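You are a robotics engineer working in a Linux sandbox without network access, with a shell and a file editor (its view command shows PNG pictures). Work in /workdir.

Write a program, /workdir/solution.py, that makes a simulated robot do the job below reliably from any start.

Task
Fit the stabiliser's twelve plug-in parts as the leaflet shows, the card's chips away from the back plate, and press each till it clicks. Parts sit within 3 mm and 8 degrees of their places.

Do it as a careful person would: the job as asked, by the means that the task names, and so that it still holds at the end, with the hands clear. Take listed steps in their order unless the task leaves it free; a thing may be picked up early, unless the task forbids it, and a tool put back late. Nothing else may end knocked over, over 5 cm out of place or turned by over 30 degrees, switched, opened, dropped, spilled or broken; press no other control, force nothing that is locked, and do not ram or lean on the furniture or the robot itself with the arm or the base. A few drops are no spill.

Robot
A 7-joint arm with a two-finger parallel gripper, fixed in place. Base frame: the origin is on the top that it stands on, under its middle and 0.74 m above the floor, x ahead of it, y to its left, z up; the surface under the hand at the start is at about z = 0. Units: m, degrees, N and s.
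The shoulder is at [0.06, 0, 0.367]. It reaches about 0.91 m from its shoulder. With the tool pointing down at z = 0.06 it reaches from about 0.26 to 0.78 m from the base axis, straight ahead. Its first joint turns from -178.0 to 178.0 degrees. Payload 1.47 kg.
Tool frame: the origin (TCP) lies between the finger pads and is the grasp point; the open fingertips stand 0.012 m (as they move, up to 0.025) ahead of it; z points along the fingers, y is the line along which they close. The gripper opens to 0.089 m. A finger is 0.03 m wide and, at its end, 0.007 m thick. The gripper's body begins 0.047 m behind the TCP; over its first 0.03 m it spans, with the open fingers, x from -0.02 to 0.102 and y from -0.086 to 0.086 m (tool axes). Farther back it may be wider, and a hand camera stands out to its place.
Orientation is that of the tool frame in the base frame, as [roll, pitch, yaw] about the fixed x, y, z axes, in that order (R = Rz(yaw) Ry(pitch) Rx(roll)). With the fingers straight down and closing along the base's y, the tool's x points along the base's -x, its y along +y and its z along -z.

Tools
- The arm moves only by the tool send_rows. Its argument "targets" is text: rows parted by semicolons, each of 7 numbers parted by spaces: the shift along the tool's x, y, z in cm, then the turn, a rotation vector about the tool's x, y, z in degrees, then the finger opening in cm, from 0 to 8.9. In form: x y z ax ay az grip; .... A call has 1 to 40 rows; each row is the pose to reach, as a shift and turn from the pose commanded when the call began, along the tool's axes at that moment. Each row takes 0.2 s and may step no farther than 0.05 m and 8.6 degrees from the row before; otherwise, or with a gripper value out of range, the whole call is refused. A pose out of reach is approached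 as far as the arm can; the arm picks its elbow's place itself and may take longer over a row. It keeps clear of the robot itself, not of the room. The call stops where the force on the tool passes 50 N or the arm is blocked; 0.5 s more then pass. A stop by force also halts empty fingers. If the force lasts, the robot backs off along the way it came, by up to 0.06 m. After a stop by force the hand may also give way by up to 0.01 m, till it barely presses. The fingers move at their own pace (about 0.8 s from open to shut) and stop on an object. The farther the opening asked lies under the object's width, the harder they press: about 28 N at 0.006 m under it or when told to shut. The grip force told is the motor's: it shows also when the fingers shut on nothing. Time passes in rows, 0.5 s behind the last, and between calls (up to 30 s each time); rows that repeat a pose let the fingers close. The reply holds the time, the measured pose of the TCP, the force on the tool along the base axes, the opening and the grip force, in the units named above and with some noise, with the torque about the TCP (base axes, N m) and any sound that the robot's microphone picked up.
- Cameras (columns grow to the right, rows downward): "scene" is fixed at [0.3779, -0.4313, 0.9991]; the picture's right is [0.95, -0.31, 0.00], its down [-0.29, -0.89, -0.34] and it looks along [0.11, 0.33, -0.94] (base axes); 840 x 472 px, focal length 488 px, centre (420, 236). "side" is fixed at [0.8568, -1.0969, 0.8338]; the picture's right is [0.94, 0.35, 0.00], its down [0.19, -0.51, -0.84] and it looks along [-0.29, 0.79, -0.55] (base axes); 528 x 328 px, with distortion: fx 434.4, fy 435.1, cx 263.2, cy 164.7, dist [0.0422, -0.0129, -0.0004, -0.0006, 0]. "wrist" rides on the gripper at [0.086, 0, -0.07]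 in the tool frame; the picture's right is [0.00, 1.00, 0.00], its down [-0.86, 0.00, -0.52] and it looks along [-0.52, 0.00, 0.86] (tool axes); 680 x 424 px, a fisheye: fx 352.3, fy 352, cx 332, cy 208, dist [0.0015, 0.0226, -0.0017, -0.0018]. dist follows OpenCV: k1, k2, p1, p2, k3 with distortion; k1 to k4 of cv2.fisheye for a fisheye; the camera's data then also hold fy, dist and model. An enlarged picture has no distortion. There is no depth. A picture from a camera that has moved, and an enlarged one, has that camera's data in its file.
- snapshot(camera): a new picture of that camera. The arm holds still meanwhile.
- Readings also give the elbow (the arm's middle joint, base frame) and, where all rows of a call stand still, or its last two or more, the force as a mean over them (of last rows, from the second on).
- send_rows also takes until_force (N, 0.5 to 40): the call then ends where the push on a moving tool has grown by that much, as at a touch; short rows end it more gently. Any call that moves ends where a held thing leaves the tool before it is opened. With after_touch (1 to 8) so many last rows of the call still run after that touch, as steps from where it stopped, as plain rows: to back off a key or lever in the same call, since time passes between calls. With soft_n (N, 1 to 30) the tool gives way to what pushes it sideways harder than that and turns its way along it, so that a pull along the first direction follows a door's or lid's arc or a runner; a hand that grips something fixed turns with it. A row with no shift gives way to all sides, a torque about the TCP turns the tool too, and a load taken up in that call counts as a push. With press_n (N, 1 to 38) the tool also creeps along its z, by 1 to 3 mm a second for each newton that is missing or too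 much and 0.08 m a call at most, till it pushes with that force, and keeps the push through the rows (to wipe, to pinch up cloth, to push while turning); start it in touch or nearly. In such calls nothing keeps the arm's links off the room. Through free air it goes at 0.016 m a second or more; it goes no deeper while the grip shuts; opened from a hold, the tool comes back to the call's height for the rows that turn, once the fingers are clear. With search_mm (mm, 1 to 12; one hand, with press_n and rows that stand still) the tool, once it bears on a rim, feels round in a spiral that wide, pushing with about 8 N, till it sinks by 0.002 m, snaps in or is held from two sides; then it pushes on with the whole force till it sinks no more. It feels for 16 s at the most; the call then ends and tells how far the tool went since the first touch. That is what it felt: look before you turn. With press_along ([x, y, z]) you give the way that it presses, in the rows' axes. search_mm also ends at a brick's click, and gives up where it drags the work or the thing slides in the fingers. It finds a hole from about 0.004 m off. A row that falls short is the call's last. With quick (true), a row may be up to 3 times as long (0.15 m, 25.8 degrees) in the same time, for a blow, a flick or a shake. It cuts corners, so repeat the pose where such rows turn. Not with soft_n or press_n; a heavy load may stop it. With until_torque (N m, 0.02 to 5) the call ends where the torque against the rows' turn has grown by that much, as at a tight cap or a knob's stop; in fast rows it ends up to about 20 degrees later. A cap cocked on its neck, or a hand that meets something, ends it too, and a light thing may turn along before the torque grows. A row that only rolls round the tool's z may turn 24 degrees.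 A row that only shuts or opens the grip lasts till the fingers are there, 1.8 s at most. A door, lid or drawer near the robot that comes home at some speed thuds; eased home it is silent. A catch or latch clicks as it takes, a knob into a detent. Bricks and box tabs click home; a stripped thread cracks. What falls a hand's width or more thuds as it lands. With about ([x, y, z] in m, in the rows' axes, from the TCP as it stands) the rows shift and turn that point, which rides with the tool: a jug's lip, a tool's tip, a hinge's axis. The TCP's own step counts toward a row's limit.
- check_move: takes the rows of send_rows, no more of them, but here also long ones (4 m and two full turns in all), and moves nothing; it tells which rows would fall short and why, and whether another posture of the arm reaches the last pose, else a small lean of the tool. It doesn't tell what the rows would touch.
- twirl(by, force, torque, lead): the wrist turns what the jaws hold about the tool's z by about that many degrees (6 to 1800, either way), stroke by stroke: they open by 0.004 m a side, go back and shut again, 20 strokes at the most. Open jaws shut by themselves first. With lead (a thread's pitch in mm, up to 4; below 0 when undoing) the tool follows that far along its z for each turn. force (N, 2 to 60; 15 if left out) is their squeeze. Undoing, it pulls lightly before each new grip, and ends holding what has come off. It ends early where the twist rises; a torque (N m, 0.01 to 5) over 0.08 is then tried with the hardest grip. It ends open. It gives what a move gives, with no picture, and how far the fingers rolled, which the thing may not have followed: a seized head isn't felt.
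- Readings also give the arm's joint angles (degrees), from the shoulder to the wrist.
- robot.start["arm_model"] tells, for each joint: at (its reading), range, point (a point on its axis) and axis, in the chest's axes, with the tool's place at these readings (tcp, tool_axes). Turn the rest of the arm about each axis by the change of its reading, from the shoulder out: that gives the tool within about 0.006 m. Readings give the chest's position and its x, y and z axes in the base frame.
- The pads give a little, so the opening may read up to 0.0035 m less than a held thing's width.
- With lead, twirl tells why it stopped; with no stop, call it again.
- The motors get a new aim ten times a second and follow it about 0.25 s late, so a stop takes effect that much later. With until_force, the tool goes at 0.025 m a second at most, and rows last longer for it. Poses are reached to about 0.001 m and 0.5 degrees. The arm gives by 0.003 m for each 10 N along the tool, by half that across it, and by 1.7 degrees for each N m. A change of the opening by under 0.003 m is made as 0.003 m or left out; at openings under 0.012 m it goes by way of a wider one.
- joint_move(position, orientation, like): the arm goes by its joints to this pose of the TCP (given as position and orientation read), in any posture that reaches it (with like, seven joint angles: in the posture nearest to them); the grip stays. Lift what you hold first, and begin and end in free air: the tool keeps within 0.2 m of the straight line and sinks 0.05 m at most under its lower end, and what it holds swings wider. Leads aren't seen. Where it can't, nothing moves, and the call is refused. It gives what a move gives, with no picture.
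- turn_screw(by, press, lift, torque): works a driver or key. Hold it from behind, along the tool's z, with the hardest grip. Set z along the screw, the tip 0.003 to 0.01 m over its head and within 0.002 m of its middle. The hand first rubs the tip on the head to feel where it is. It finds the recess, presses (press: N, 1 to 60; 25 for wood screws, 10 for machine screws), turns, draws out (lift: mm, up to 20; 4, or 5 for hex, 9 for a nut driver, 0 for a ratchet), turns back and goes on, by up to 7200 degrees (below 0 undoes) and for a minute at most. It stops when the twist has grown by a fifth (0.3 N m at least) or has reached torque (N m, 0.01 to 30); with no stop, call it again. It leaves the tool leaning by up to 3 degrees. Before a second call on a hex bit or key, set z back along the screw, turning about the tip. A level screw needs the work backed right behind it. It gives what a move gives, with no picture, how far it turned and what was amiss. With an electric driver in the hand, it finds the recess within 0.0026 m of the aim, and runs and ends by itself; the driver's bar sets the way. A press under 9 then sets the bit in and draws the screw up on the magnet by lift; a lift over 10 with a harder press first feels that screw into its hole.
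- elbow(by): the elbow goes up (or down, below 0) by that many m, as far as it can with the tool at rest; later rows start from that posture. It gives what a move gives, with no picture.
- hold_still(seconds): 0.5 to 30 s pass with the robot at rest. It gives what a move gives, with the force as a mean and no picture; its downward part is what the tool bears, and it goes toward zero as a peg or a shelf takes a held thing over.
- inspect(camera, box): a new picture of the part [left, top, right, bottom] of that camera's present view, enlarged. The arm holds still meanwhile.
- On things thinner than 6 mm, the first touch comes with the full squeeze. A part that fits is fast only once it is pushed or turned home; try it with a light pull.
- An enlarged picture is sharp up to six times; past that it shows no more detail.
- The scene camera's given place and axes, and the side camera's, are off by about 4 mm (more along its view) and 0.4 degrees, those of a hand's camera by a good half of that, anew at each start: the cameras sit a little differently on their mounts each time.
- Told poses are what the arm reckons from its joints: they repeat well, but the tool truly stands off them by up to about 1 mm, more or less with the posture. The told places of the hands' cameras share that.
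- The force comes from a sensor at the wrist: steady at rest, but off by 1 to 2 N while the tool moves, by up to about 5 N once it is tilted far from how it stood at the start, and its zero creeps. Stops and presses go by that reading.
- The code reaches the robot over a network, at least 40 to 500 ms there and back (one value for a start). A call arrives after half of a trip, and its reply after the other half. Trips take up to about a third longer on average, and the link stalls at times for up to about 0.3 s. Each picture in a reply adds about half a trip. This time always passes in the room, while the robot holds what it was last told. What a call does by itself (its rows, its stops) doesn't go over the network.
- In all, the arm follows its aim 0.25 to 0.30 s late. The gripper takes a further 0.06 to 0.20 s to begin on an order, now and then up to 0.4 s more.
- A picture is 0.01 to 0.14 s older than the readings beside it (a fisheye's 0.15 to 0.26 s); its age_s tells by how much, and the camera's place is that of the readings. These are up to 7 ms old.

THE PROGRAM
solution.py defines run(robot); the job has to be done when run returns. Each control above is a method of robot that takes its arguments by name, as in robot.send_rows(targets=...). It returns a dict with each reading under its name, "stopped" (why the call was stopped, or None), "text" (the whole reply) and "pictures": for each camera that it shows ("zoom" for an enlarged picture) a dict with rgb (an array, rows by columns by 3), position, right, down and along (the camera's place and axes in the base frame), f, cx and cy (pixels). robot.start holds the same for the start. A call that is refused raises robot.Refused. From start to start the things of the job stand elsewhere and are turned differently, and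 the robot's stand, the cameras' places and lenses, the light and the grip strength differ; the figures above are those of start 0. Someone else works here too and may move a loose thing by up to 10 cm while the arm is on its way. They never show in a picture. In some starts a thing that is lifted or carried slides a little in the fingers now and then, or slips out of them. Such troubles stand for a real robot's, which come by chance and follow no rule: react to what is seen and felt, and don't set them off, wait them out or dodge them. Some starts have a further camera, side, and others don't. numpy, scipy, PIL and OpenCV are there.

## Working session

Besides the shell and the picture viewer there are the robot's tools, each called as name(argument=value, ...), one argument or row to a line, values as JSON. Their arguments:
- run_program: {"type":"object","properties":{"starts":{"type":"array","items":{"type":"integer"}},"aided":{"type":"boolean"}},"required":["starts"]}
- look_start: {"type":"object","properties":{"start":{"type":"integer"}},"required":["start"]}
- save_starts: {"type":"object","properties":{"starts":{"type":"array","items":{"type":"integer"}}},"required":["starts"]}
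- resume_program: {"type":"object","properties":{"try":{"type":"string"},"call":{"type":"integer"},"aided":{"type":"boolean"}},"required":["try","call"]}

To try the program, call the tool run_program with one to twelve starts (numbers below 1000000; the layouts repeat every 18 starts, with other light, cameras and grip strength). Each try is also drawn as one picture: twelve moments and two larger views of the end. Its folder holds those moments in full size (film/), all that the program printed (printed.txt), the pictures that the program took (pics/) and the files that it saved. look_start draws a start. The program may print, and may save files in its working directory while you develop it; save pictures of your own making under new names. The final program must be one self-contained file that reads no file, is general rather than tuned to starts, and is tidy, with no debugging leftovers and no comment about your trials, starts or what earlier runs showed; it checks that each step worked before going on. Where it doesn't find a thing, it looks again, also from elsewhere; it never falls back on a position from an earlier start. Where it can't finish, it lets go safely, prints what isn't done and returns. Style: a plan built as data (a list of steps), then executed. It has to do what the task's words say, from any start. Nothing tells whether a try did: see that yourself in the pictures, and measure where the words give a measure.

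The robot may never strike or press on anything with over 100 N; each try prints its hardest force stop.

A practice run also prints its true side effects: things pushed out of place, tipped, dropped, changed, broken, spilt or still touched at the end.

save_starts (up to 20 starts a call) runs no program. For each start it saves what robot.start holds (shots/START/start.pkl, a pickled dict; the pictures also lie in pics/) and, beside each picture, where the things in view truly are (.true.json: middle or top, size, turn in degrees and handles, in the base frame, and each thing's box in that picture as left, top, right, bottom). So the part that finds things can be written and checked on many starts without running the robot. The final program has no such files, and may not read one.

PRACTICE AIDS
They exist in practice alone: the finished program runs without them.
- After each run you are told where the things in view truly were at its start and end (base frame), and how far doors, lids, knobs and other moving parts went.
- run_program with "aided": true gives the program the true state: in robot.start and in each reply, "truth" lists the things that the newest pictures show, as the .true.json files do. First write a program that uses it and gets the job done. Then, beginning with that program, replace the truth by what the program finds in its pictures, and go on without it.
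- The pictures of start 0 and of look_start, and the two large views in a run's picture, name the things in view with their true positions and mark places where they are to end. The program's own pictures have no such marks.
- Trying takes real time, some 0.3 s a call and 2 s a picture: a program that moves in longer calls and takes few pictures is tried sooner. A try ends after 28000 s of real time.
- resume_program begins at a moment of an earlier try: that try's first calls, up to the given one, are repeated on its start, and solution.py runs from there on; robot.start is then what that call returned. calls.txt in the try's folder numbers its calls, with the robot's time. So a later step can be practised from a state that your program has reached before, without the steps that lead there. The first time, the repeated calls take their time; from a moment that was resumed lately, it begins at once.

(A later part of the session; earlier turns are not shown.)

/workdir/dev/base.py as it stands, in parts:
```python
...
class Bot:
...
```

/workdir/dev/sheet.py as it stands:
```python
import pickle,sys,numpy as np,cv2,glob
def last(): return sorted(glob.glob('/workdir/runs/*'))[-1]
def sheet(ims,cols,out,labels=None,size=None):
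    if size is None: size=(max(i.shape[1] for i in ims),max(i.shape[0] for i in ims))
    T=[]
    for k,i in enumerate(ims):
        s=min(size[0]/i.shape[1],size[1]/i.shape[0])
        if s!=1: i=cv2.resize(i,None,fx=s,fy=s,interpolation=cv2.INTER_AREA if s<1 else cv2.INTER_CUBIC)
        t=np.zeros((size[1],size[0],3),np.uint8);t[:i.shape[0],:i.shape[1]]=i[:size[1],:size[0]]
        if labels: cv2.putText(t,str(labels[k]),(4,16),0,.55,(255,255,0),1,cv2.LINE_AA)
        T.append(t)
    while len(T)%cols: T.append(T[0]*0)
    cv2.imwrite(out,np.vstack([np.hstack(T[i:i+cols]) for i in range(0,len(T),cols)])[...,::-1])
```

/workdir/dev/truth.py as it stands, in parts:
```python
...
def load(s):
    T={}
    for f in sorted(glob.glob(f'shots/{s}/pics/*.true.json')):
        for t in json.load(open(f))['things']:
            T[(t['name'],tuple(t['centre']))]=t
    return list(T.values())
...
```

View /workdir/view/a.png

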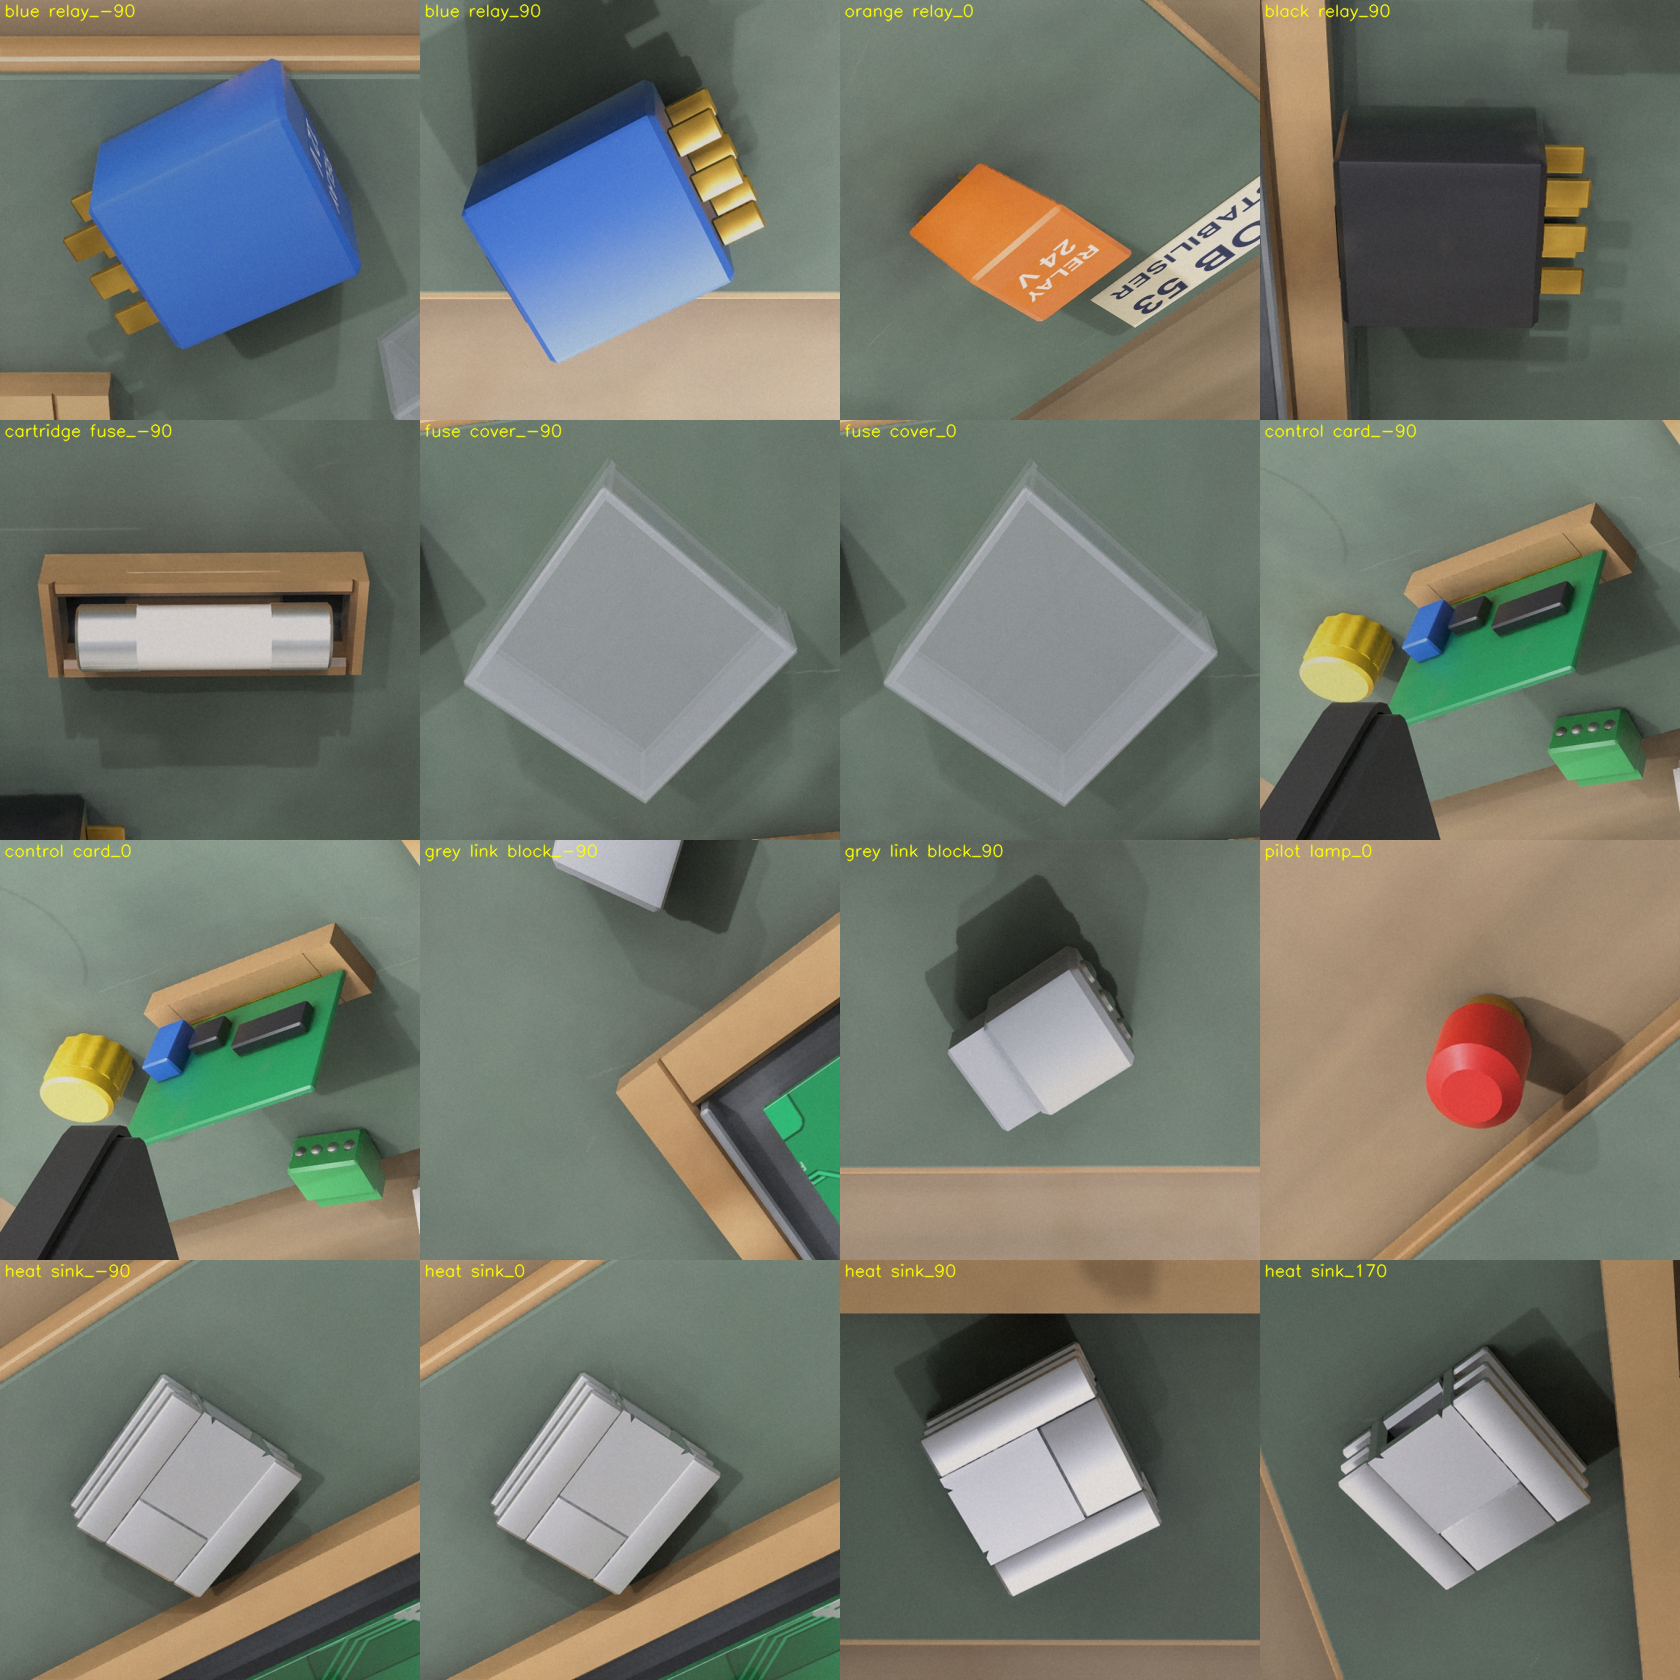

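```bash
cd /workdir
cat > dev/ba0.py <<'E'
import sys;sys.path.insert(0,'dev')
from sheet import *
from scipy.spatial.transform import Rotation as Rot
from scipy.optimize import least_squares
from scipy.sparse import lil_matrix
np.set_printoptions(suppress=True,precision=3,linewidth=150)
L=pickle.load(open('runs/005_start26/log.pkl','rb'))
S=[l for l in L[:48] if l['box'] is not None]
C=np.array([.49,.272,0])
def cam(l):
    p=l['pic'];R=np.array([p['right'],p['down'],p['along']]).T;u,_,v=np.linalg.svd(R);return u@v,p['position']-C,p['f'],p['cx'],p['cy']
def proj(c,P):
    d=(P-c[1])@c[0];return np.stack([c[3]+c[2]*d[...,0]/d[...,2],c[4]+c[2]*d[...,1]/d[...,2]],-1)
Z=.0205;res=.00015
def ortho(l,c,z=Z):
    x,y=np.meshgrid(np.arange(-.12,.12,res),np.arange(-.095,.04,res));u=proj(c,np.stack([x,y,x*0+z],-1)).astype('f4')
    return cv2.remap(l['pic']['rgb'],u[...,0],u[...,1],cv2.INTER_LINEAR)
sift=cv2.SIFT_create(1500)
F=[]
for l in S:
    c=cam(l);o=ortho(l,c);g=o[...,0];m=((o[...,1].astype(int)-o[...,0])>25).astype('u1')
    m=cv2.erode(cv2.morphologyEx(m,cv2.MORPH_CLOSE,np.ones((21,21),'u1')),np.ones((15,15),'u1'))
    k,d=sift.detectAndCompute(g,m);xy=np.array([p.pt for p in k])*res+[-.12,-.095]
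    F.append((xy,d,proj(c,np.c_[xy,np.full(len(xy),Z)]),np.array([p.angle for p in k])))
obs=[]
for i in range(len(S)):
  for j in range(i):
    m=cv2.BFMatcher().knnMatch(F[i][1],F[j][1],k=2);m=np.array([(a.queryIdx,a.trainIdx) for a,b in m if a.distance<.6*b.distance])
    if len(m)<12: continue
    d=F[i][0][m[:,0]]-F[j][0][m[:,1]];ok=np.linalg.norm(d,axis=1)<.008;m=m[ok]
    if len(m)<12: continue
    A,inl=cv2.estimateAffine2D(F[i][0][m[:,0]]*1000,F[j][0][m[:,1]]*1000,ransacReprojThreshold=.25);m=m[inl[:,0]>0]
    if len(m)<12: continue
    m=m[np.random.permutation(len(m))[:25]]
    obs+= [(i,j,*F[i][2][a],*F[j][2][b]) for a,b in m]
obs=np.array(obs);print(len(obs))
I=obs[:,0].astype(int);J=obs[:,1].astype(int)
C0=[cam(l) for l in S];R0=np.array([c[0] for c in C0]);P0=np.array([c[1] for c in C0]);K=np.array([c[2:] for c in C0])
def cams(x):
    e=x[9:].reshape(-1,6)
    R=Rot.from_rotvec(e[:,:3]*np.pi/180).as_matrix()@R0@Rot.from_rotvec(x[:3],degrees=True).as_matrix()
    return R,P0+R0@x[3:6]/1000+e[:,3:]/1000
def hit(R,P,I,u,x,off=0):
    d=np.einsum('nij,nj->ni',R[I],np.c_[(u+off-K[I,1:])/K[I,:1],np.ones(len(I))]);n=np.array([x[7]*np.pi/180,x[8]*np.pi/180,1])
    t=(x[6]/1000-P[I]@n)/(d@n);return (P[I]+t[:,None]*d)[:,:2]*1000
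def f(x,w,off=0):
    R,P=cams(x);e=x[9:].reshape(-1,6)
    return np.r_[(hit(R,P,I,obs[:,2:4],x,off)-hit(R,P,J,obs[:,4:6],x,off)).ravel()/.06,(e[:,:3]/.05*w).ravel(),(e[:,3:]/.3*w).ravel()]
x=np.zeros(9+6*len(S));x[6]=20
r=least_squares(lambda y:f(np.r_[y,x[9:]],1),x[:9],loss='soft_l1');print(r.x,np.std(r.fun[:2*len(obs)])*.06);x[:9]=r.x
r=least_squares(f,x,args=(1,),loss='soft_l1',max_nfev=15);x=r.x;print(x[:9],np.std(r.fun[:2*len(obs)])*.06)
e=x[9:].reshape(-1,6)
for k in range(0,42,7): print(S[k]['name'],e[k:k+7].mean(0),e[k:k+7].std(0),S[k]['q'])
R,P=cams(x)
pickle.dump((x,[(S[i]['name'],(R[i],P[i],*K[i]),S[i]['pic']['rgb']) for i in range(len(S))]),open('dev/ba0.pkl','wb'))
E
time python3 dev/ba0.py
```

```text
16188
[-0.253 -0.229  0.389  2.12   1.448 -3.349 24.522 -0.11  -0.252] 0.7195695712495342
[-0.267 -0.107  0.233  1.768  1.413 -2.961 24.739 -0.002  0.044] 0.047512920527519015
pcb_0_0 [ 0.037 -0.022 -0.021 -0.053 -0.009 -0.11 ] [0.08  0.065 0.056 0.411 0.453 0.607] [48.5, 14.9, -19.9, 121.0, 6.9, 44.9, 24.8]
pcb_-90_0 [-0.059 -0.018 -0.004  0.099 -0.001  0.05 ] [0.072 0.032 0.065 0.796 0.798 0.588] [59.3, 15.8, -31.2, 121.3, 11.3, 45.7, 111.0]
pcb_-90_-20 [-0.011 -0.035 -0.021 -0.032  0.031 -0.074] [0.083 0.063 0.046 0.433 0.629 0.207] [38.7, 9.8, -23.0, 131.7, 37.6, 40.1, 76.9]
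pcb_90_15 [ 0.009 -0.011  0.006  0.029  0.06  -0.009] [0.012 0.025 0.011 0.128 0.045 0.171] [90.4, 69.5, -92.8, 120.6, 86.3, 88.3, 175.5]
pcb_150_10 [ 0.013 -0.036  0.011  0.018 -0.045  0.058] [0.024 0.072 0.031 0.116 0.132 0.461] [89.5, 78.0, -99.7, 119.8, 90.1, 99.1, 175.4]
pcb_0_-20 [ 0.015 -0.01   0.002 -0.06  -0.023  0.053] [0.014 0.012 0.007 0.055 0.065 0.095] [88.5, 79.0, -99.4, 117.1, 88.2, 100.7, 175.4]
real	0m35.118s
user	0m47.824s
sys	0m3.049s
```

```bash
cd /workdir; mkdir -p src
cat > src/10_geometry.py <<'E'
"""Fit the stabiliser's twelve plug-in parts in the order of its leaflet.

Lengths are millimetres, angles degrees, poses 4x4 matrices.
"""
import itertools
from dataclasses import dataclass, field

import cv2
import numpy as np
from scipy.ndimage import gaussian_filter1d
from scipy.spatial import ConvexHull
from scipy.spatial.transform import Rotation

# --------------------------------------------------------------------------- geometry

X, Y, Z = np.eye(3)


def pose(rotation=np.eye(3), position=(0, 0, 0)):
    T = np.eye(4)
    T[:3, :3], T[:3, 3] = rotation, position
    return T


def shift(x=0.0, y=0.0, z=0.0):
    return pose(position=(x, y, z))


def turn(axis, angle):
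    return pose(Rotation.from_rotvec(np.multiply(axis, angle), degrees=True).as_matrix())


def inv(T):
    return np.linalg.inv(T)


def apply(T, points):
    return np.asarray(points, float) @ T[:3, :3].T + T[:3, 3]


def unit(v):
    return v / np.maximum(np.linalg.norm(v, axis=-1, keepdims=True), 1e-12)


def twist(v):
    """Pose from a shift (v[:3]) and a rotation vector (v[3:])."""
    return pose(Rotation.from_rotvec(v[3:], degrees=True).as_matrix(), v[:3])


def untwist(T):
    return np.r_[T[:3, 3], Rotation.from_matrix(T[:3, :3]).as_rotvec(degrees=True)]


def apart(A, B):
    """Distance and angle between two poses."""
    v = untwist(inv(A) @ B)
    return np.linalg.norm(v[:3]), np.linalg.norm(v[3:])


def heading(v):
    return np.degrees(np.arctan2(v[..., 1], v[..., 0]))


def wrap(angle, period=360):
    return (angle + period / 2) % period - period / 2

E
cat > src/20_arm.py <<'E'

# --------------------------------------------------------------------------- the arm


class Arm:
    """Kinematics, built from the robot's own description of its joints."""

    def __init__(self, start):
        model = start["arm_model"]
        chest = pose(np.array(start["chest axes"]).T, np.array(start["chest position"]) * 1000)
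        self.points = apply(chest, np.array(model["point"]) * 1000)
        self.axes = unit(np.array(model["axis"]) @ chest[:3, :3].T)
        axes = Rotation.from_matrix(np.array(model["tool_axes"]).T).as_matrix()
        self.tool = chest @ pose(axes, np.array(model["tcp"]) * 1000)
        self.at = np.array(model["at"])
        self.low, self.high = np.array(model["range"]).T
        self.shoulder = self.points[1]

    def forward(self, q):
        """Tool poses, joint points and joint axes for rows of joint angles."""
        q = np.atleast_2d(q)
        R, p = np.tile(np.eye(3), (len(q), 1, 1)), np.zeros((len(q), 3))
        points, axes = [], []
        for j, angle in enumerate(np.radians(q - self.at).T):
            points.append(R @ self.points[j] + p)
            axes.append(R @ self.axes[j])
            K = np.cross(np.eye(3), self.axes[j])
            s, c = np.sin(angle)[:, None, None], np.cos(angle)[:, None, None]
            R = R @ (np.eye(3) + s * K + (1 - c) * (K @ K))
            p = points[-1] - R @ self.points[j]
        T = np.tile(np.eye(4), (len(q), 1, 1))
        T[:, :3, :3], T[:, :3, 3] = R, p
        return T @ self.tool, np.stack(points, 1), np.stack(axes, 1)

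    def follow(self, targets, q, rounds=25, tidy=0.0):
        """Joint angles near q that reach the targets, and whether they do."""
        q = np.array(np.broadcast_to(q, (len(targets), 7)), float)
        for left in range(rounds, -1, -1):
            T, points, axes = self.forward(q)
            spin = Rotation.from_matrix(targets[:, :3, :3] @ T[:, :3, :3].transpose(0, 2, 1))
            error = np.hstack([(targets - T)[:, :3, 3] / 300, spin.as_rotvec()])
            if not left:
                break
            J = np.dstack([np.cross(axes, T[:, None, :3, 3] - points) / 300, axes])
            P = J @ np.linalg.inv(J.transpose(0, 2, 1) @ J + 1e-3 * np.eye(6))
            wish = np.radians(np.clip(q, self.low + 30, self.high - 30) - q) * 2
            wish[:, 2] -= np.radians(q[:, 2])
            wish *= tidy if left > 5 else 0
            error = error - (wish[:, None] @ J)[:, 0]
            step = np.degrees((P @ error[..., None])[..., 0] + wish)
            step /= np.maximum(1, np.abs(step).max(1, keepdims=True) / 25)
            q = np.clip(q + step, self.low + 6, self.high - 6)
            q[:, 3] = np.maximum(q[:, 3], 34)
        return q, np.abs(error).max(1) < 1e-3

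    def solve(self, targets):
        """An elbow-up posture for each target, and how awkward it is (inf: out of reach)."""
        wrist = targets[:, :3, 3] - 250 * targets[:, :3, 2] - self.shoulder
        q = np.tile([0.0, 20, 0, 100, 0, 60, 0], (len(targets), 1))
        q[:, 0] = heading(wrist)
        seeded = self.forward(q)[0]
        relative = seeded[:, :3, :3].transpose(0, 2, 1) @ targets[:, :3, :3]
        roll = relative[:, 1, 0] - relative[:, 0, 1], relative[:, 0, 0] + relative[:, 1, 1]
        q[:, 6] = np.clip(np.degrees(np.arctan2(*roll)), -160, 160)
        q, reached = self.follow(targets, q, tidy=0.4)
        near_limit = np.maximum(0, 25 - np.minimum(q - self.low, self.high - q)).sum(1)
        strain = near_limit / 10 + np.abs(q[:, 2]) / 30 + np.maximum(0, 50 - q[:, 3]) / 10
        strain += np.maximum(0, 20 - np.abs(q[:, 5])) / 10 + np.maximum(0, np.abs(q[:, 4]) - 70) / 40
        return q, np.where(reached & (np.abs(q[:, 2]) < 50), strain, np.inf)

    def balls(self, q):
        """Centres of balls (radius ARM_RADIUS) that fill the arm from the elbow to the wrist."""
        points = self.forward(q)[1]
        elbow, wrist, flange = points[:, 3], points[:, 4], points[:, 6]
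        forearm = [elbow + (wrist - elbow) * t for t in np.linspace(0, 1, 6)]
        return np.stack(forearm + [(wrist + flange) / 2], 1)


ARM_RADIUS = 70

E
cat > dev/build.sh <<'E'
#!/bin/bash
cd /workdir
if [ -n "$1" ]; then cat $(ls src/*.py | grep -v 99_) dev/devtools.py "$@" > solution.py; else cat src/*.py > solution.py; fi
python3 -c "import ast;ast.parse(open('solution.py').read())"
E
chmod +x dev/build.sh
cat > dev/lib.py <<'E'
import glob,pickle,sys,time,json,os
sys.path.insert(0,'/workdir/dev')
for _f in sorted(glob.glob('/workdir/src/*.py')): exec(compile(open(_f).read(),_f,'exec'))
from sheet import sheet,last
np.set_printoptions(suppress=True,precision=2,linewidth=170)
def start(s): return pickle.load(open(f'/workdir/shots/{s}/start.pkl','rb'))
E
cat > dev/t1.py <<'E'
from lib import *
st=start(0);A=Arm(st)
print(A.forward(st['joint angles'])[0][0])
D=turn(X,180)
# reach map: vertical tool, yaw of camera relative to outward
for lean in (0,58,-32):
  print('lean',lean)
  for r in (250,300,350,450,550,650,720,760,800,850):
    T=np.array([shift(r,0,40)@turn(Z,y)@turn(Y,-lean)@D for y in range(-180,180,20)])
    t=time.time();q,c=A.solve(T)
    print(r,c.round(1))
print(time.time()-t)
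T=np.array([shift(r,0,40)@turn(Z,y)@turn(Y,-58)@D for y in range(-180,180,20) for r in range(300,800,10)]);t=time.time();q,c=A.solve(T);print(len(T),time.time()-t)
E
python3 dev/t1.py
```

```text
[[ -1.     0.     0.   386.87]
 [  0.     1.     0.   170.18]
 [ -0.     0.    -1.   319.85]
 [  0.     0.     0.     1.  ]]
lean 0
250 [inf inf inf inf inf inf inf inf inf inf inf inf inf inf inf inf inf inf]
300 [3.1 3.1 2.9 2.9 2.9 2.9 2.9 2.9 2.9 2.9 2.9 2.9 2.9 2.9 2.9 2.9 2.9 3.1]
350 [2.3 2.6 2.6 2.6 2.6 2.6 2.6 2.6 2.6 2.6 2.6 2.6 2.6 2.6 2.6 2.6 2.6 2.6]
450 [1.5 1.1 0.9 0.9 0.9 0.9 0.9 0.9 0.9 0.9 0.9 0.9 0.9 0.9 0.9 0.9 0.9 1.1]
550 [1.5 0.3 0.  0.  0.  0.  0.  0.  0.  0.  0.  0.  0.  0.  0.  0.  0.  0.3]
650 [2.  0.5 0.  0.  0.  0.  0.  0.  0.  0.  0.  0.  0.  0.  0.  0.  0.  0.5]
720 [2.4 0.7 0.  0.  0.  0.  0.  0.  0.  0.  0.  0.  0.  0.  0.  0.  0.  0.7]
760 [inf 0.9 0.  0.  0.  0.  0.  0.  0.  0.  0.  0.  0.  0.  0.  0.  0.  0.9]
800 [inf inf inf inf inf inf inf inf inf inf inf inf inf inf inf inf inf inf]
850 [inf inf inf inf inf inf inf inf inf inf inf inf inf inf inf inf inf inf]
lean 58
250 [2.2 2.  1.9 1.9 2.1 2.5 inf inf inf inf inf inf inf 2.5 2.1 1.9 1.9 2. ]
300 [2.3 2.  1.8 1.8 2.1 inf inf inf inf inf inf inf inf inf 2.1 1.8 1.8 2. ]
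350 [2.3 1.9 1.7 1.7 1.9 inf inf inf inf inf inf inf inf inf 1.9 1.7 1.7 1.9]
450 [2.5 1.8 1.3 1.1 1.2 1.8 inf inf inf inf inf inf inf 1.8 1.2 1.1 1.3 1.8]
550 [inf inf 0.8 0.3 0.3 0.6 1.7 3.3 0.9 0.8 0.9 3.3 1.7 0.6 0.3 0.3 0.8 inf]
650 [inf inf inf inf 0.  0.  0.5 1.9 0.5 0.  0.5 1.9 0.5 0.  0.  inf inf inf]
720 [inf inf inf inf inf 0.  0.3 1.1 0.5 0.  0.5 1.1 0.3 0.  inf inf inf inf]
760 [inf inf inf inf inf inf 0.2 1.  0.6 0.  0.6 1.  0.2 inf inf inf inf inf]
800 [inf inf inf inf inf inf 0.1 0.8 0.8 0.  0.8 0.8 0.1 inf inf inf inf inf]
850 [inf inf inf inf inf inf inf 0.5 2.3 0.  2.3 0.5 inf inf inf inf inf inf]
lean -32
250 [inf inf 3.2 2.3 1.4 0.7 0.4 0.2 0.  0.  0.  0.2 0.4 0.7 1.4 2.3 3.2 inf]
300 [4.6 3.9 2.5 1.6 0.6 0.  0.  0.  0.  0.  0.  0.  0.  0.  0.6 1.6 2.5 3.9]
350 [3.2 2.9 1.7 0.8 0.2 0.  0.  0.  0.  0.  0.  0.  0.  0.  0.2 0.8 1.7 2.9]
450 [1.7 1.  1.3 0.6 0.  0.  0.  0.  0.  0.  0.  0.  0.  0.  0.  0.6 1.3 1. ]
550 [1.1 0.9 2.3 0.2 0.  0.  0.  0.  0.  0.  0.  0.  0.  0.  0.  0.2 2.3 0.9]
650 [0.5 1.2 1.4 0.1 0.  0.  0.  0.2 inf inf inf 0.2 0.  0.  0.  0.1 1.4 1.2]
720 [1.2 2.2 0.5 0.1 0.  0.  inf inf inf inf inf inf inf 0.  0.  0.1 0.5 2.2]
760 [1.9 2.3 0.2 0.1 0.  inf inf inf inf inf inf inf inf inf 0.  0.1 0.2 2.3]
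800 [1.7 1.3 0.1 0.  inf inf inf inf inf inf inf inf inf inf inf 0.  0.1 1.3]
850 [1.6 0.1 1.  inf inf inf inf inf inf inf inf inf inf inf inf inf 1.  0.1]
0.0167083740234375
900 0.13895583152770996
```

```bash
cd /workdir; cat > src/30_camera.py <<'E'

# --------------------------------------------------------------------------- pictures


def camera_pose(picture):
    axes = np.array([picture["right"], picture["down"], picture["along"]]).T
    return pose(Rotation.from_matrix(axes).as_matrix(), np.array(picture["position"]) * 1000)


@dataclass
class View:
    """A picture without distortion, and the pose of the camera that took it."""
    rgb: np.ndarray
    pose: np.ndarray
    f: float
    centre: np.ndarray
    tool: np.ndarray = None     # for the wrist camera: where the tool stood ...
    opening: float = 0.0        # ... and how far the fingers were open

    @property
    def eye(self):
        return self.pose[:3, 3]

    def project(self, points):
        p = (points - self.eye) @ self.pose[:3, :3]
        return self.centre + self.f * p[..., :2] / np.maximum(p[..., 2:], 1e-6)

    def rays(self, pixels):
        p = (np.asarray(pixels, float) - self.centre) / self.f
        return unit(np.concatenate([p, np.ones_like(p[..., :1])], -1) @ self.pose[:3, :3].T)

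    def on_level(self, pixels, height):
        rays = self.rays(pixels)
        return self.eye + rays * (height - self.eye[2]) / np.minimum(rays[..., 2:], -1e-6)

    def scale(self, point):
        """Pixels to a millimetre at that point."""
        return self.f / ((point - self.eye) @ self.pose[:3, 2])

    def shows(self, pixels, margin=0):
        size = np.array(self.rgb.shape[1::-1])
        return ((pixels >= margin) & (pixels <= size - 1 - margin)).all(-1)


def raw_pixels(lens, camera, points):
    """Where a camera's unenlarged picture shows the points."""
    p = apply(inv(camera), points)
    radius = np.maximum(np.hypot(p[..., 0], p[..., 1]), 1e-9)
    angle = np.arctan2(radius, p[..., 2])
    if lens.get("model") == "fisheye":
        reach = angle * (1 + sum(k * angle ** (2 * i + 2) for i, k in enumerate(lens["dist"])))
    else:
        reach = np.tan(np.minimum(angle, 1.5))
    return np.array([lens["cx"], lens["cy"]]) + lens["f"] * p[..., :2] * (reach / radius)[..., None]

E
cat > src/60_hand.py <<'E'

# --------------------------------------------------------------------------- driving the robot


class Trouble(Exception):
    """A step did not go as it should; it may be tried again."""


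class Hand:
    """The robot's controls in base-frame poses, with the latest readings."""

    def __init__(self, robot):
        self.robot, start = robot, robot.start
        self.arm = Arm(start)
        self.lenses = start["pictures"]
        self.told_mount = inv(self.arm.tool) @ camera_pose(self.lenses["wrist"])
        self.camera_error = {name: np.eye(4) for name in self.lenses}
        self.note(start)
        self.aim, self.grip = self.pose, self.opening

    @property
    def mount(self):
        return self.told_mount @ self.camera_error["wrist"]

    def note(self, reply):
        spin = Rotation.from_euler("xyz", reply["orientation"], degrees=True)
        self.pose = pose(spin.as_matrix(), np.array(reply["position"]) * 1000)
        self.joints = np.array(reply["joint angles"])
        self.force = np.array(reply["wrist_force"])
        self.opening, self.squeeze = reply["width"] * 1000, reply["grip_force"]
        self.stopped, self.text = reply["stopped"], reply["text"]
        return reply

    def send(self, poses, grip=None, **options):
        """One call of rows through the given poses."""
        self.grip = self.grip if grip is None else float(np.clip(grip, 0, 89))
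        steps = [untwist(inv(self.aim) @ T) * [.1, .1, .1, 1, 1, 1] for T in poses]
        rows = ";".join(" ".join(f"{v:.4f}" for v in (*step, self.grip / 10)) for step in steps)
        self.note(self.robot.send_rows(targets=rows, **options))
        distance, angle = apart(poses[-1], self.pose)
        loaded = self.stopped or "press_n" in options or distance > 2 or angle > 1.5
        self.aim = self.pose if loaded else poses[-1] @ twist(0.2 * untwist(inv(poses[-1]) @ self.pose))

    def line(self, target, grip=None, pace=25.0, rest=0, **options):
        """A straight move in rows of at most `pace` mm; True if nothing stopped it."""
        while True:
            step = untwist(inv(self.aim) @ target)
            count = int(max(np.linalg.norm(step[:3]) / pace, np.linalg.norm(step[3:]) / 6)) + 1
            poses = [self.aim @ twist(step * (i + 1) / count) for i in range(count)] + [target] * rest
            self.send(poses[:40], grip, **options)
            if self.stopped or len(poses) <= 40:
                return not self.stopped

    def fingers(self, opening):
        self.send([self.aim] * 2, opening)

    def swing(self, joints):
        """A move by the joints, in pieces short enough to keep to the planned path."""
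        first = self.joints
        count = int((np.abs(joints - first) / [40, 30, 40, 30, 40, 40, 120]).max()) + 1
        for i in range(count):
            like = first + (joints - first) * (i + 1) / count
            target = self.arm.forward(like)[0][0]
            angles = Rotation.from_matrix(target[:3, :3]).as_euler("xyz", degrees=True)
            self.note(self.robot.joint_move(position=(target[:3, 3] / 1000).tolist(),
                                            orientation=angles.tolist(), like=like.tolist()))
            self.aim = self.pose if self.stopped else target
            if self.stopped:
                raise Trouble(f"the arm was stopped on its way: {self.stopped}")

    def settle(self):
        self.note(self.robot.hold_still(seconds=0.5))

    def look(self, points, camera="wrist"):
        """An enlarged picture that holds the given points, or None if they are out of view."""
        lens, error = self.lenses[camera], self.camera_error[camera]
        place = self.pose @ self.mount if camera == "wrist" else camera_pose(lens) @ error
        size = np.array(lens["rgb"].shape[1::-1])
        pixels = raw_pixels(lens, place, points)
        middle = (pixels.min(0) + pixels.max(0)) / 2
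        half = np.maximum(np.ptp(pixels, axis=0) / 2, 40)
        low, high = np.maximum(middle - half, 0), np.minimum(middle + half, size)
        if (high - low).min() < 20:
            return None
        box = [int(v) for v in (*low, *high)]
        picture = self.robot.inspect(camera=camera, box=box)["pictures"]["zoom"]
        told = camera_pose(picture)
        view = View(picture["rgb"], told @ error, picture["f"], np.array([picture["cx"], picture["cy"]]))
        if camera == "wrist":
            view.tool, view.opening = told @ inv(self.told_mount), self.opening
        return view

E
cat > dev/devtools.py <<'E'

# ---- development only
import pickle, time, traceback
LOG = open('log.txt', 'w')
VIEWS = []
def log(*a): print(*a, file=LOG, flush=True)
np.set_printoptions(suppress=True, precision=2, linewidth=170)
def keep(name, view, **extra):
    if view is not None: VIEWS.append(dict(name=name, **{k: getattr(view, k) for k in ('rgb','pose','f','centre','tool','opening')}, **extra))
    return view
def dump():
    for v in VIEWS:
        if isinstance(v['rgb'], np.ndarray) and v['rgb'].ndim == 3: v['rgb'] = cv2.imencode('.png', v['rgb'])[1].ravel()
    pickle.dump(VIEWS, open('views.pkl', 'wb'))
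def true_frame(T):
    for t in T:
        if t['name'] == 'control card':
            return shift(t['centre'][0]*1000, t['centre'][1]*1000, 0) @ turn(Z, t['yaw']) @ shift(-190, -54, 0)
def cube(P, h): return np.array(P) + h * np.array(list(itertools.product((-1, 1), repeat=3)))
def ball(P, h): return np.array(P) + h * np.r_[np.eye(3), -np.eye(3)]
def aim_pose(h, P, yaw, lean, dist, up=12):
    R = turn(Z, yaw) @ turn(Y, -lean) @ turn(X, 180)
    a = np.radians(up); spot = apply(h.mount, dist * np.array([0, -np.sin(a), np.cos(a)]))
    return shift(*P) @ R @ shift(*-spot)
def hop(h, T, top=150):
    q, c = h.arm.solve(T[None])
    if not c[0] < 3: return False
    if np.abs(q[0] - h.joints).max() > 20:
        for U in (h.pose, T):
            U = U.copy(); U[2, 3] = max(U[2, 3], top); qq, ok = h.arm.follow(U[None], h.joints if U[0, 3] == h.pose[0, 3] else q[0]); h.swing(qq[0])
    h.swing(q[0]); log('hop', untwist(inv(T) @ h.pose), h.joints - q[0]); h.settle(); log('   ', untwist(inv(T) @ h.pose))
    return True
E
cat >> dev/lib.py <<'E'
def views(run):
    d=glob.glob(f'/workdir/runs/{run:03d}_*')[0] if isinstance(run,int) else run
    out=[]
    for v in pickle.load(open(d+'/views.pkl','rb')):
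        V=View(cv2.imdecode(v['rgb'],1),v['pose'],v['f'],v['centre'],v['tool'],v['opening']);V.name=v['name'];V.info=v;out.append(V)
    return out
E
cat > dev/e2.py <<'E'
def run(robot):
    h=Hand(robot); T=robot.start['truth']; C=true_frame(T); a=heading(C[:3,0]); W=lambda *p: apply(C,p)
    log(h.told_mount)
    spots=[(-75,-50,25),(-60,5,25),(-5,-10,25),(10,-55,25),(70,5,25),(75,-55,25)]
    for yaw,lean in ((0,0),(-90,0),(-60,-25),(90,15),(150,10),(20,-25),(-90,30),(100,-15)):
        if not hop(h,aim_pose(h,W(0,-30,20),a+yaw,lean,270)): continue
        keep(f'pcb_{yaw}_{lean}',h.look(apply(C,[(x,y,20) for x in(-135,135) for y in (-110,100)])))
        for k,v in enumerate(spots):
            if hop(h,aim_pose(h,W(*v),a+yaw,lean,175)): keep(f's{k}_{yaw}_{lean}',h.look(ball(W(*v),45)))
    for t in T:
        if 'stabil' in t['name']: continue
        P=np.array(t['centre'])*1000
        for yaw,lean in ((-90,-10),(0,-20),(90,10),(170,-25),(-140,-25),(-30,20)):
            if yaw==90 and apply(inv(C),P)[1]>70: continue
            if hop(h,aim_pose(h,P,a+yaw,lean,175)): keep(f"{t['name']}_{yaw}",h.look(ball(P,30 if max(t['size'])<.05 else 48)),truth=t)
    for k,P in enumerate([(200,-15,15),(170,-85,15),(-60,60,40),(60,60,40),(0,170,20)]):
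        for yaw,lean in ((-90,-10),(0,-20),(170,-25)):
            if hop(h,aim_pose(h,W(*P),a+yaw,lean,260)): keep(f"n{k}_{yaw}",h.look(ball(W(*P),70 if k<4 else 220)))
    hop(h,shift(*W(-30,-270,100))@turn(Z,a)@turn(X,180))
    for g in (89,70,55,45,35,28,21,15,10,5,0):
        h.fingers(g); h.settle(); keep(f'f{g}',h.look(apply(h.pose,[(x,y,z) for x in (-16,16) for y in (-g/2-25,g/2+25) for z in (-20,30)])))
    for i in range(12):
        U=h.aim@shift(*np.random.uniform(-5,5,3)); h.line(U); e=untwist(inv(U)@h.pose); h.settle(); log('line',e,untwist(inv(U)@h.pose))
    for g in (0,10,20,30,45,60,89):
        h.fingers(g); U=h.aim; U=U.copy(); U[2,3]=40; h.line(U); U=U.copy(); U[2,3]=0
        h.line(U,pace=1.2,until_force=4); log('touch',g,h.opening,h.pose[:3,3],h.force,h.text.replace('\n','|')[:60],h.stopped); h.line(shift(0,0,15)@h.aim)
    dump()
E
dev/build.sh dev/e2.py
```

```text
(no output)
```

run_program(
  starts=[2],
  aided=true,
)

```text
start 2: the program crashed; ended at 368 s after 362 calls; force stops 0; side effects: none; picture: runs/006_start2/film.png
truly, at the start (base frame, m): blue relay middle [0.302, 0.194, 0.022], turned -152.0 degrees; orange relay middle [0.1, 0.424, 0.022], turned 120.0 degrees; black relay middle [0.213, 0.398, 0.022], turned 171.0 degrees; cartridge fuse middle [0.205, 0.29, 0.023], turned 0.0 degrees; cartridge fuse middle [0.135, 0.29, 0.023], turned 0.0 degrees; fuse cover middle [0.168, 0.232, 0.023], turned 168.0 degrees; control card middle [0.58, 0.376, 0.034], turned 0.0 degrees; green link block middle [0.6, 0.302, 0.018], turned -71.0 degrees; grey link block middle [0.556, 0.164, 0.018], turned -160.0 degrees; pilot lamp middle [0.621, 0.256, 0.019], turned 67.0 degrees; heat sink middle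 [0.584, 0.197, 0.016], turned -9.0 degrees; trimmer cap middle [0.679, 0.261, 0.019], turned -149.0 degrees; stabiliser chassis middle [0.39, 0.322, 0.036], turned 0.0 degrees; stabiliser leaflet middle [0.39, 0.58, 0.133], turned 0.0 degrees; stabiliser job board middle [0.39, 0.31, 0.011], turned 0.0 degrees
truly, at the end (base frame, m): blue relay middle [0.302, 0.194, 0.022], turned -152.0 degrees; orange relay middle [0.1, 0.424, 0.022], turned 120.0 degrees; black relay middle [0.213, 0.398, 0.022], turned 171.0 degrees; cartridge fuse middle [0.205, 0.29, 0.023], turned 0.0 degrees; cartridge fuse middle [0.135, 0.29, 0.023], turned 0.0 degrees; fuse cover middle [0.168, 0.232, 0.023], turned 168.0 degrees; control card middle [0.58, 0.376, 0.034], turned 0.0 degrees; green link block middle [0.6, 0.302, 0.018], turned -71.0 degrees; grey link block middle [0.556, 0.164, 0.018], turned -160.0 degrees; pilot lamp middle [0.621, 0.256, 0.019], turned 67.0 degrees; heat sink middle [0.584, 0.197, 0.016], turned -9.0 degrees; trimmer cap middle [0.679, 0.261, 0.019], turned -149.0 degrees; stabiliser chassis middle [0.39, 0.322, 0.036], turned 0.0 degrees; stabiliser job board middle [0.39, 0.31, 0.011], turned 0.0 degrees; stabiliser leaflet middle [0.39, 0.58, 0.133], turned 0.0 degrees
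Traceback (most recent call last):
  File "solution.py", line 340, in run
    if hop(h,aim_pose(h,P,a+yaw,lean,175)): keep(f"{t['name']}_{yaw}",h.look(ball(P,30 if max(t['size'])<.05 else 48)),truth=t)
       ~~~^^^^^^^^^^^^^^^^^^^^^^^^^^^^^^^^
  File "solution.py", line 324, in hop
    h.swing(q[0]); log('hop', untwist(inv(T) @ h.pose), h.joints - q[0]); h.settle(); log('   ', untwist(inv(T) @ h.pose))
    ~~~~~~~^^^^^^
  File "solution.py", line 266, in swing
    self.note(self.robot.joint_move(position=(target[:3, 3] / 1000).tolist(),
              ~~~~~~~~~~~~~~~~~~~~~^^^^^^^^^^^^^^^^^^^^^^^^^^^^^^^^^^^^^^^^^^
Refused: it found no way there; nothing moved
```

```bash
cd /workdir; d=$(ls -d runs/* | tail -1); head -24 $d/log.txt; tail -19 $d/log.txt | cut -c1-250
```

```text
[[  0.    -0.86  -0.52  85.08]
 [  1.     0.     0.    -0.67]
 [ -0.    -0.52   0.86 -69.89]
 [  0.     0.     0.     1.  ]]
hop [ 0.07  0.13 -0.31 -0.2  -0.2   0.1 ] [ 1.12  0.04 -1.2  -0.29  0.1   0.45  0.03]
    [ 0.07  0.13 -0.31 -0.2  -0.2   0.1 ]
hop [-0.28 -0.24  0.14 -0.3  -0.2   0.1 ] [-3.87  0.18  3.8  -0.29 -0.9   0.51  0.84]
    [-0.38 -0.24 -0.16 -0.2  -0.2   0.1 ]
hop [ 0.02 -0.14  0.24 -0.3  -0.2   0.1 ] [-0.83  0.23  0.8  -0.42 -0.4   0.59  0.38]
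    [ 0.02  0.06 -0.06 -0.2  -0.2   0.1 ]
hop [ 0.32 -0.04  0.04 -0.1  -0.1   0.1 ] [ 0.85  0.04 -0.8  -0.16  0.5   0.31 -0.34]
    [ 0.02  0.46  0.14 -0.    0.1   0.1 ]
hop [-0.18  0.56  0.64  0.1   0.1   0.1 ] [ 2.31 -0.02 -2.2   0.21  1.1  -0.29 -0.78]
    [ 0.02  0.06  0.34 -0.    0.1   0.1 ]
hop [ 0.02  0.06  0.24 -0.1  -0.    0.1 ] [-0.66 -0.02  0.7   0.02 -0.7   0.01  0.65]
    [-0.18  0.26  0.44 -0.    0.1   0.1 ]
hop [-0.38  0.76  0.44  0.1   0.1  -0.  ] [ 0.15 -0.13 -0.2   0.36  0.1  -0.43 -0.14]
    [-0.08  0.26  0.24 -0.    0.1   0.1 ]
hop [-0.13 -0.07 -0.51  0.1   0.1  -0.1 ] [ 6.27 -0.06 -6.3  -0.    0.5   0.06 -0.52]
    [-0.13 -0.07 -0.51  0.1   0.1  -0.1 ]
hop [-0.18  0.86 -0.06  0.1   0.2  -0.1 ] [ 2.42 -0.05 -2.2   0.04  0.5   0.01 -0.27]
    [-0.18  0.36 -0.36  0.1   0.1  -0.1 ]
hop [-0.58  0.06 -0.16  0.1   0.2  -0.1 ] [ 1.31  0.1  -1.2  -0.23  0.4   0.23 -0.28]
    [-0.08  0.06 -0.26  0.1   0.1  -0.1 ]
    [-0.21 -0.34 -0.16  0.14  0.2  -0.2 ]
hop [ 0.13  0.53  0.28 -0.04  0.1  -0.09] [-4.85  0.13  4.81 -0.13 -0.13  0.08  0.07]
    [ 0.12  0.41  0.06 -0.04  0.1  -0.09]
hop [-0.29  0.65  0.37  0.1  -0.2   0.  ] [-0.76  0.09  1.15 -0.06 -0.02  0.26  0.37]
    [-0.13  0.27  0.29  0.1  -0.1   0.  ]
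hop [-0.33 -0.41 -0.12 -0.23 -0.2   0.09] [-1.14  0.11  1.11 -0.27  0.35  0.17 -0.31]
    [-0.31 -0.36 -0.43 -0.2  -0.2  -0.  ]
hop [ 0.54  0.06  0.62 -0.02 -0.1  -0.1 ] [ 1.57  0.18 -1.49  0.14  0.26 -0.34 -0.36]
    [ 0.5   0.16  0.42  0.08 -0.2  -0.1 ]
hop [ 0.21 -0.24  1.16 -0.07 -0.2   0.09] [ 1.33  0.35 -1.38 -0.16  0.29  0.06 -0.19]
    [ 0.07 -0.24  0.78  0.03 -0.1   0.09]
hop [ 0.52  0.82 -0.45  0.2   0.1  -0.  ] [-7.4   0.2   7.41 -0.3   0.34  0.19 -0.27]
    [-0.04 -0.24  0.47  0.16  0.1  -0.09]
hop [-0.21  0.65  0.55 -0.1  -0.1  -0.  ] [-3.33  0.21  3.48 -0.26 -0.62 -0.33  0.8 ]
    [-0.26  0.5   0.46 -0.1  -0.1  -0.  ]
hop [-0.   -0.35  0.43 -0.03  0.2   0.09] [-1.95  0.18  1.91 -0.23 -0.59  0.33  0.59]
    [-0.1  -0.25  0.18  0.1   0.1  -0.  ]
hop [-0.25 -0.34  0.48 -0.3  -0.3  -0.  ] [ 0.07  0.4  -0.13 -0.28 -0.17  0.27  0.16]
    [-0.35 -0.44  0.19 -0.2  -0.2  -0.  ]
```

```bash
cd /workdir; python3 - <<'E'
import re
s=open('src/60_hand.py').read()
s=s.replace('''        self.told_mount = inv(self.arm.tool) @ camera_pose(self.lenses["wrist"])
        self.camera_error = {name: np.eye(4) for name in self.lenses}
        self.note(start)
''','''        self.note(start)
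        self.told_mount = inv(self.pose) @ camera_pose(self.lenses["wrist"])
        self.camera_error = {name: np.eye(4) for name in self.lenses}
''')
open('src/60_hand.py','w').write(s)
s=open('dev/devtools.py').read()
s=s.replace("def hop(h, T, top=150):","""def hop(h, T, top=150):
    try: return hop1(h, T, top)
    except h.robot.Refused as e:
        log('REFUSED', e, T[:3].ravel(), h.arm.solve(T[None]), h.joints); return False
def hop1(h, T, top=150):""").replace("log('hop', untwist(inv(T) @ h.pose), h.joints - q[0]); h.settle(); log('   ', untwist(inv(T) @ h.pose))","h.settle()")
s+='''
def run(robot):
    try: experiment(robot)
    except Exception: print(traceback.format_exc()[-700:])
    finally: dump()
'''
open('dev/devtools.py','w').write(s)
s=open('dev/e2.py').read().replace('def run(','def experiment(').replace('    dump()\n','')
open('dev/e2.py','w').write(s)
E
dev/build.sh dev/e2.py
```

```text
(no output)
```

run_program(
  starts=[2],
  aided=true,
)

```text
start 2: the program ran to its end; ended at 832 s after 759 calls; force stops 0; side effects: none; picture: runs/007_start2/film.png
truly, at the start (base frame, m): blue relay middle [0.302, 0.194, 0.022], turned -152.0 degrees; orange relay middle [0.1, 0.424, 0.022], turned 120.0 degrees; black relay middle [0.213, 0.398, 0.022], turned 171.0 degrees; cartridge fuse middle [0.205, 0.29, 0.023], turned 0.0 degrees; cartridge fuse middle [0.135, 0.29, 0.023], turned 0.0 degrees; fuse cover middle [0.168, 0.232, 0.023], turned 168.0 degrees; control card middle [0.58, 0.376, 0.034], turned 0.0 degrees; green link block middle [0.6, 0.302, 0.018], turned -71.0 degrees; grey link block middle [0.556, 0.164, 0.018], turned -160.0 degrees; pilot lamp middle [0.621, 0.256, 0.019], turned 67.0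 degrees; heat sink middle [0.584, 0.197, 0.016], turned -9.0 degrees; trimmer cap middle [0.679, 0.261, 0.019], turned -149.0 degrees; stabiliser chassis middle [0.39, 0.322, 0.036], turned 0.0 degrees; stabiliser leaflet middle [0.39, 0.58, 0.133], turned 0.0 degrees; stabiliser job board middle [0.39, 0.31, 0.011], turned 0.0 degrees
truly, at the end (base frame, m): blue relay middle [0.302, 0.194, 0.022], turned -152.0 degrees; orange relay middle [0.1, 0.424, 0.022], turned 120.0 degrees; black relay middle [0.213, 0.398, 0.022], turned 171.0 degrees; cartridge fuse middle [0.205, 0.29, 0.023], turned 0.0 degrees; cartridge fuse middle [0.135, 0.29, 0.023], turned 0.0 degrees; fuse cover middle [0.168, 0.232, 0.023], turned 168.0 degrees; control card middle [0.58, 0.376, 0.034], turned 0.0 degrees; green link block middle [0.6, 0.302, 0.018], turned -71.0 degrees; grey link block middle [0.556, 0.164, 0.018], turned -160.0 degrees; pilot lamp middle [0.621, 0.256, 0.019], turned 67.0 degrees; heat sink middle [0.584, 0.197, 0.016], turned -9.0 degrees; trimmer cap middle [0.679, 0.261, 0.019], turned -149.0 degrees; stabiliser job board middle [0.39, 0.31, 0.011], turned 0.0 degrees; stabiliser chassis middle [0.39, 0.322, 0.036], turned 0.0 degrees
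```

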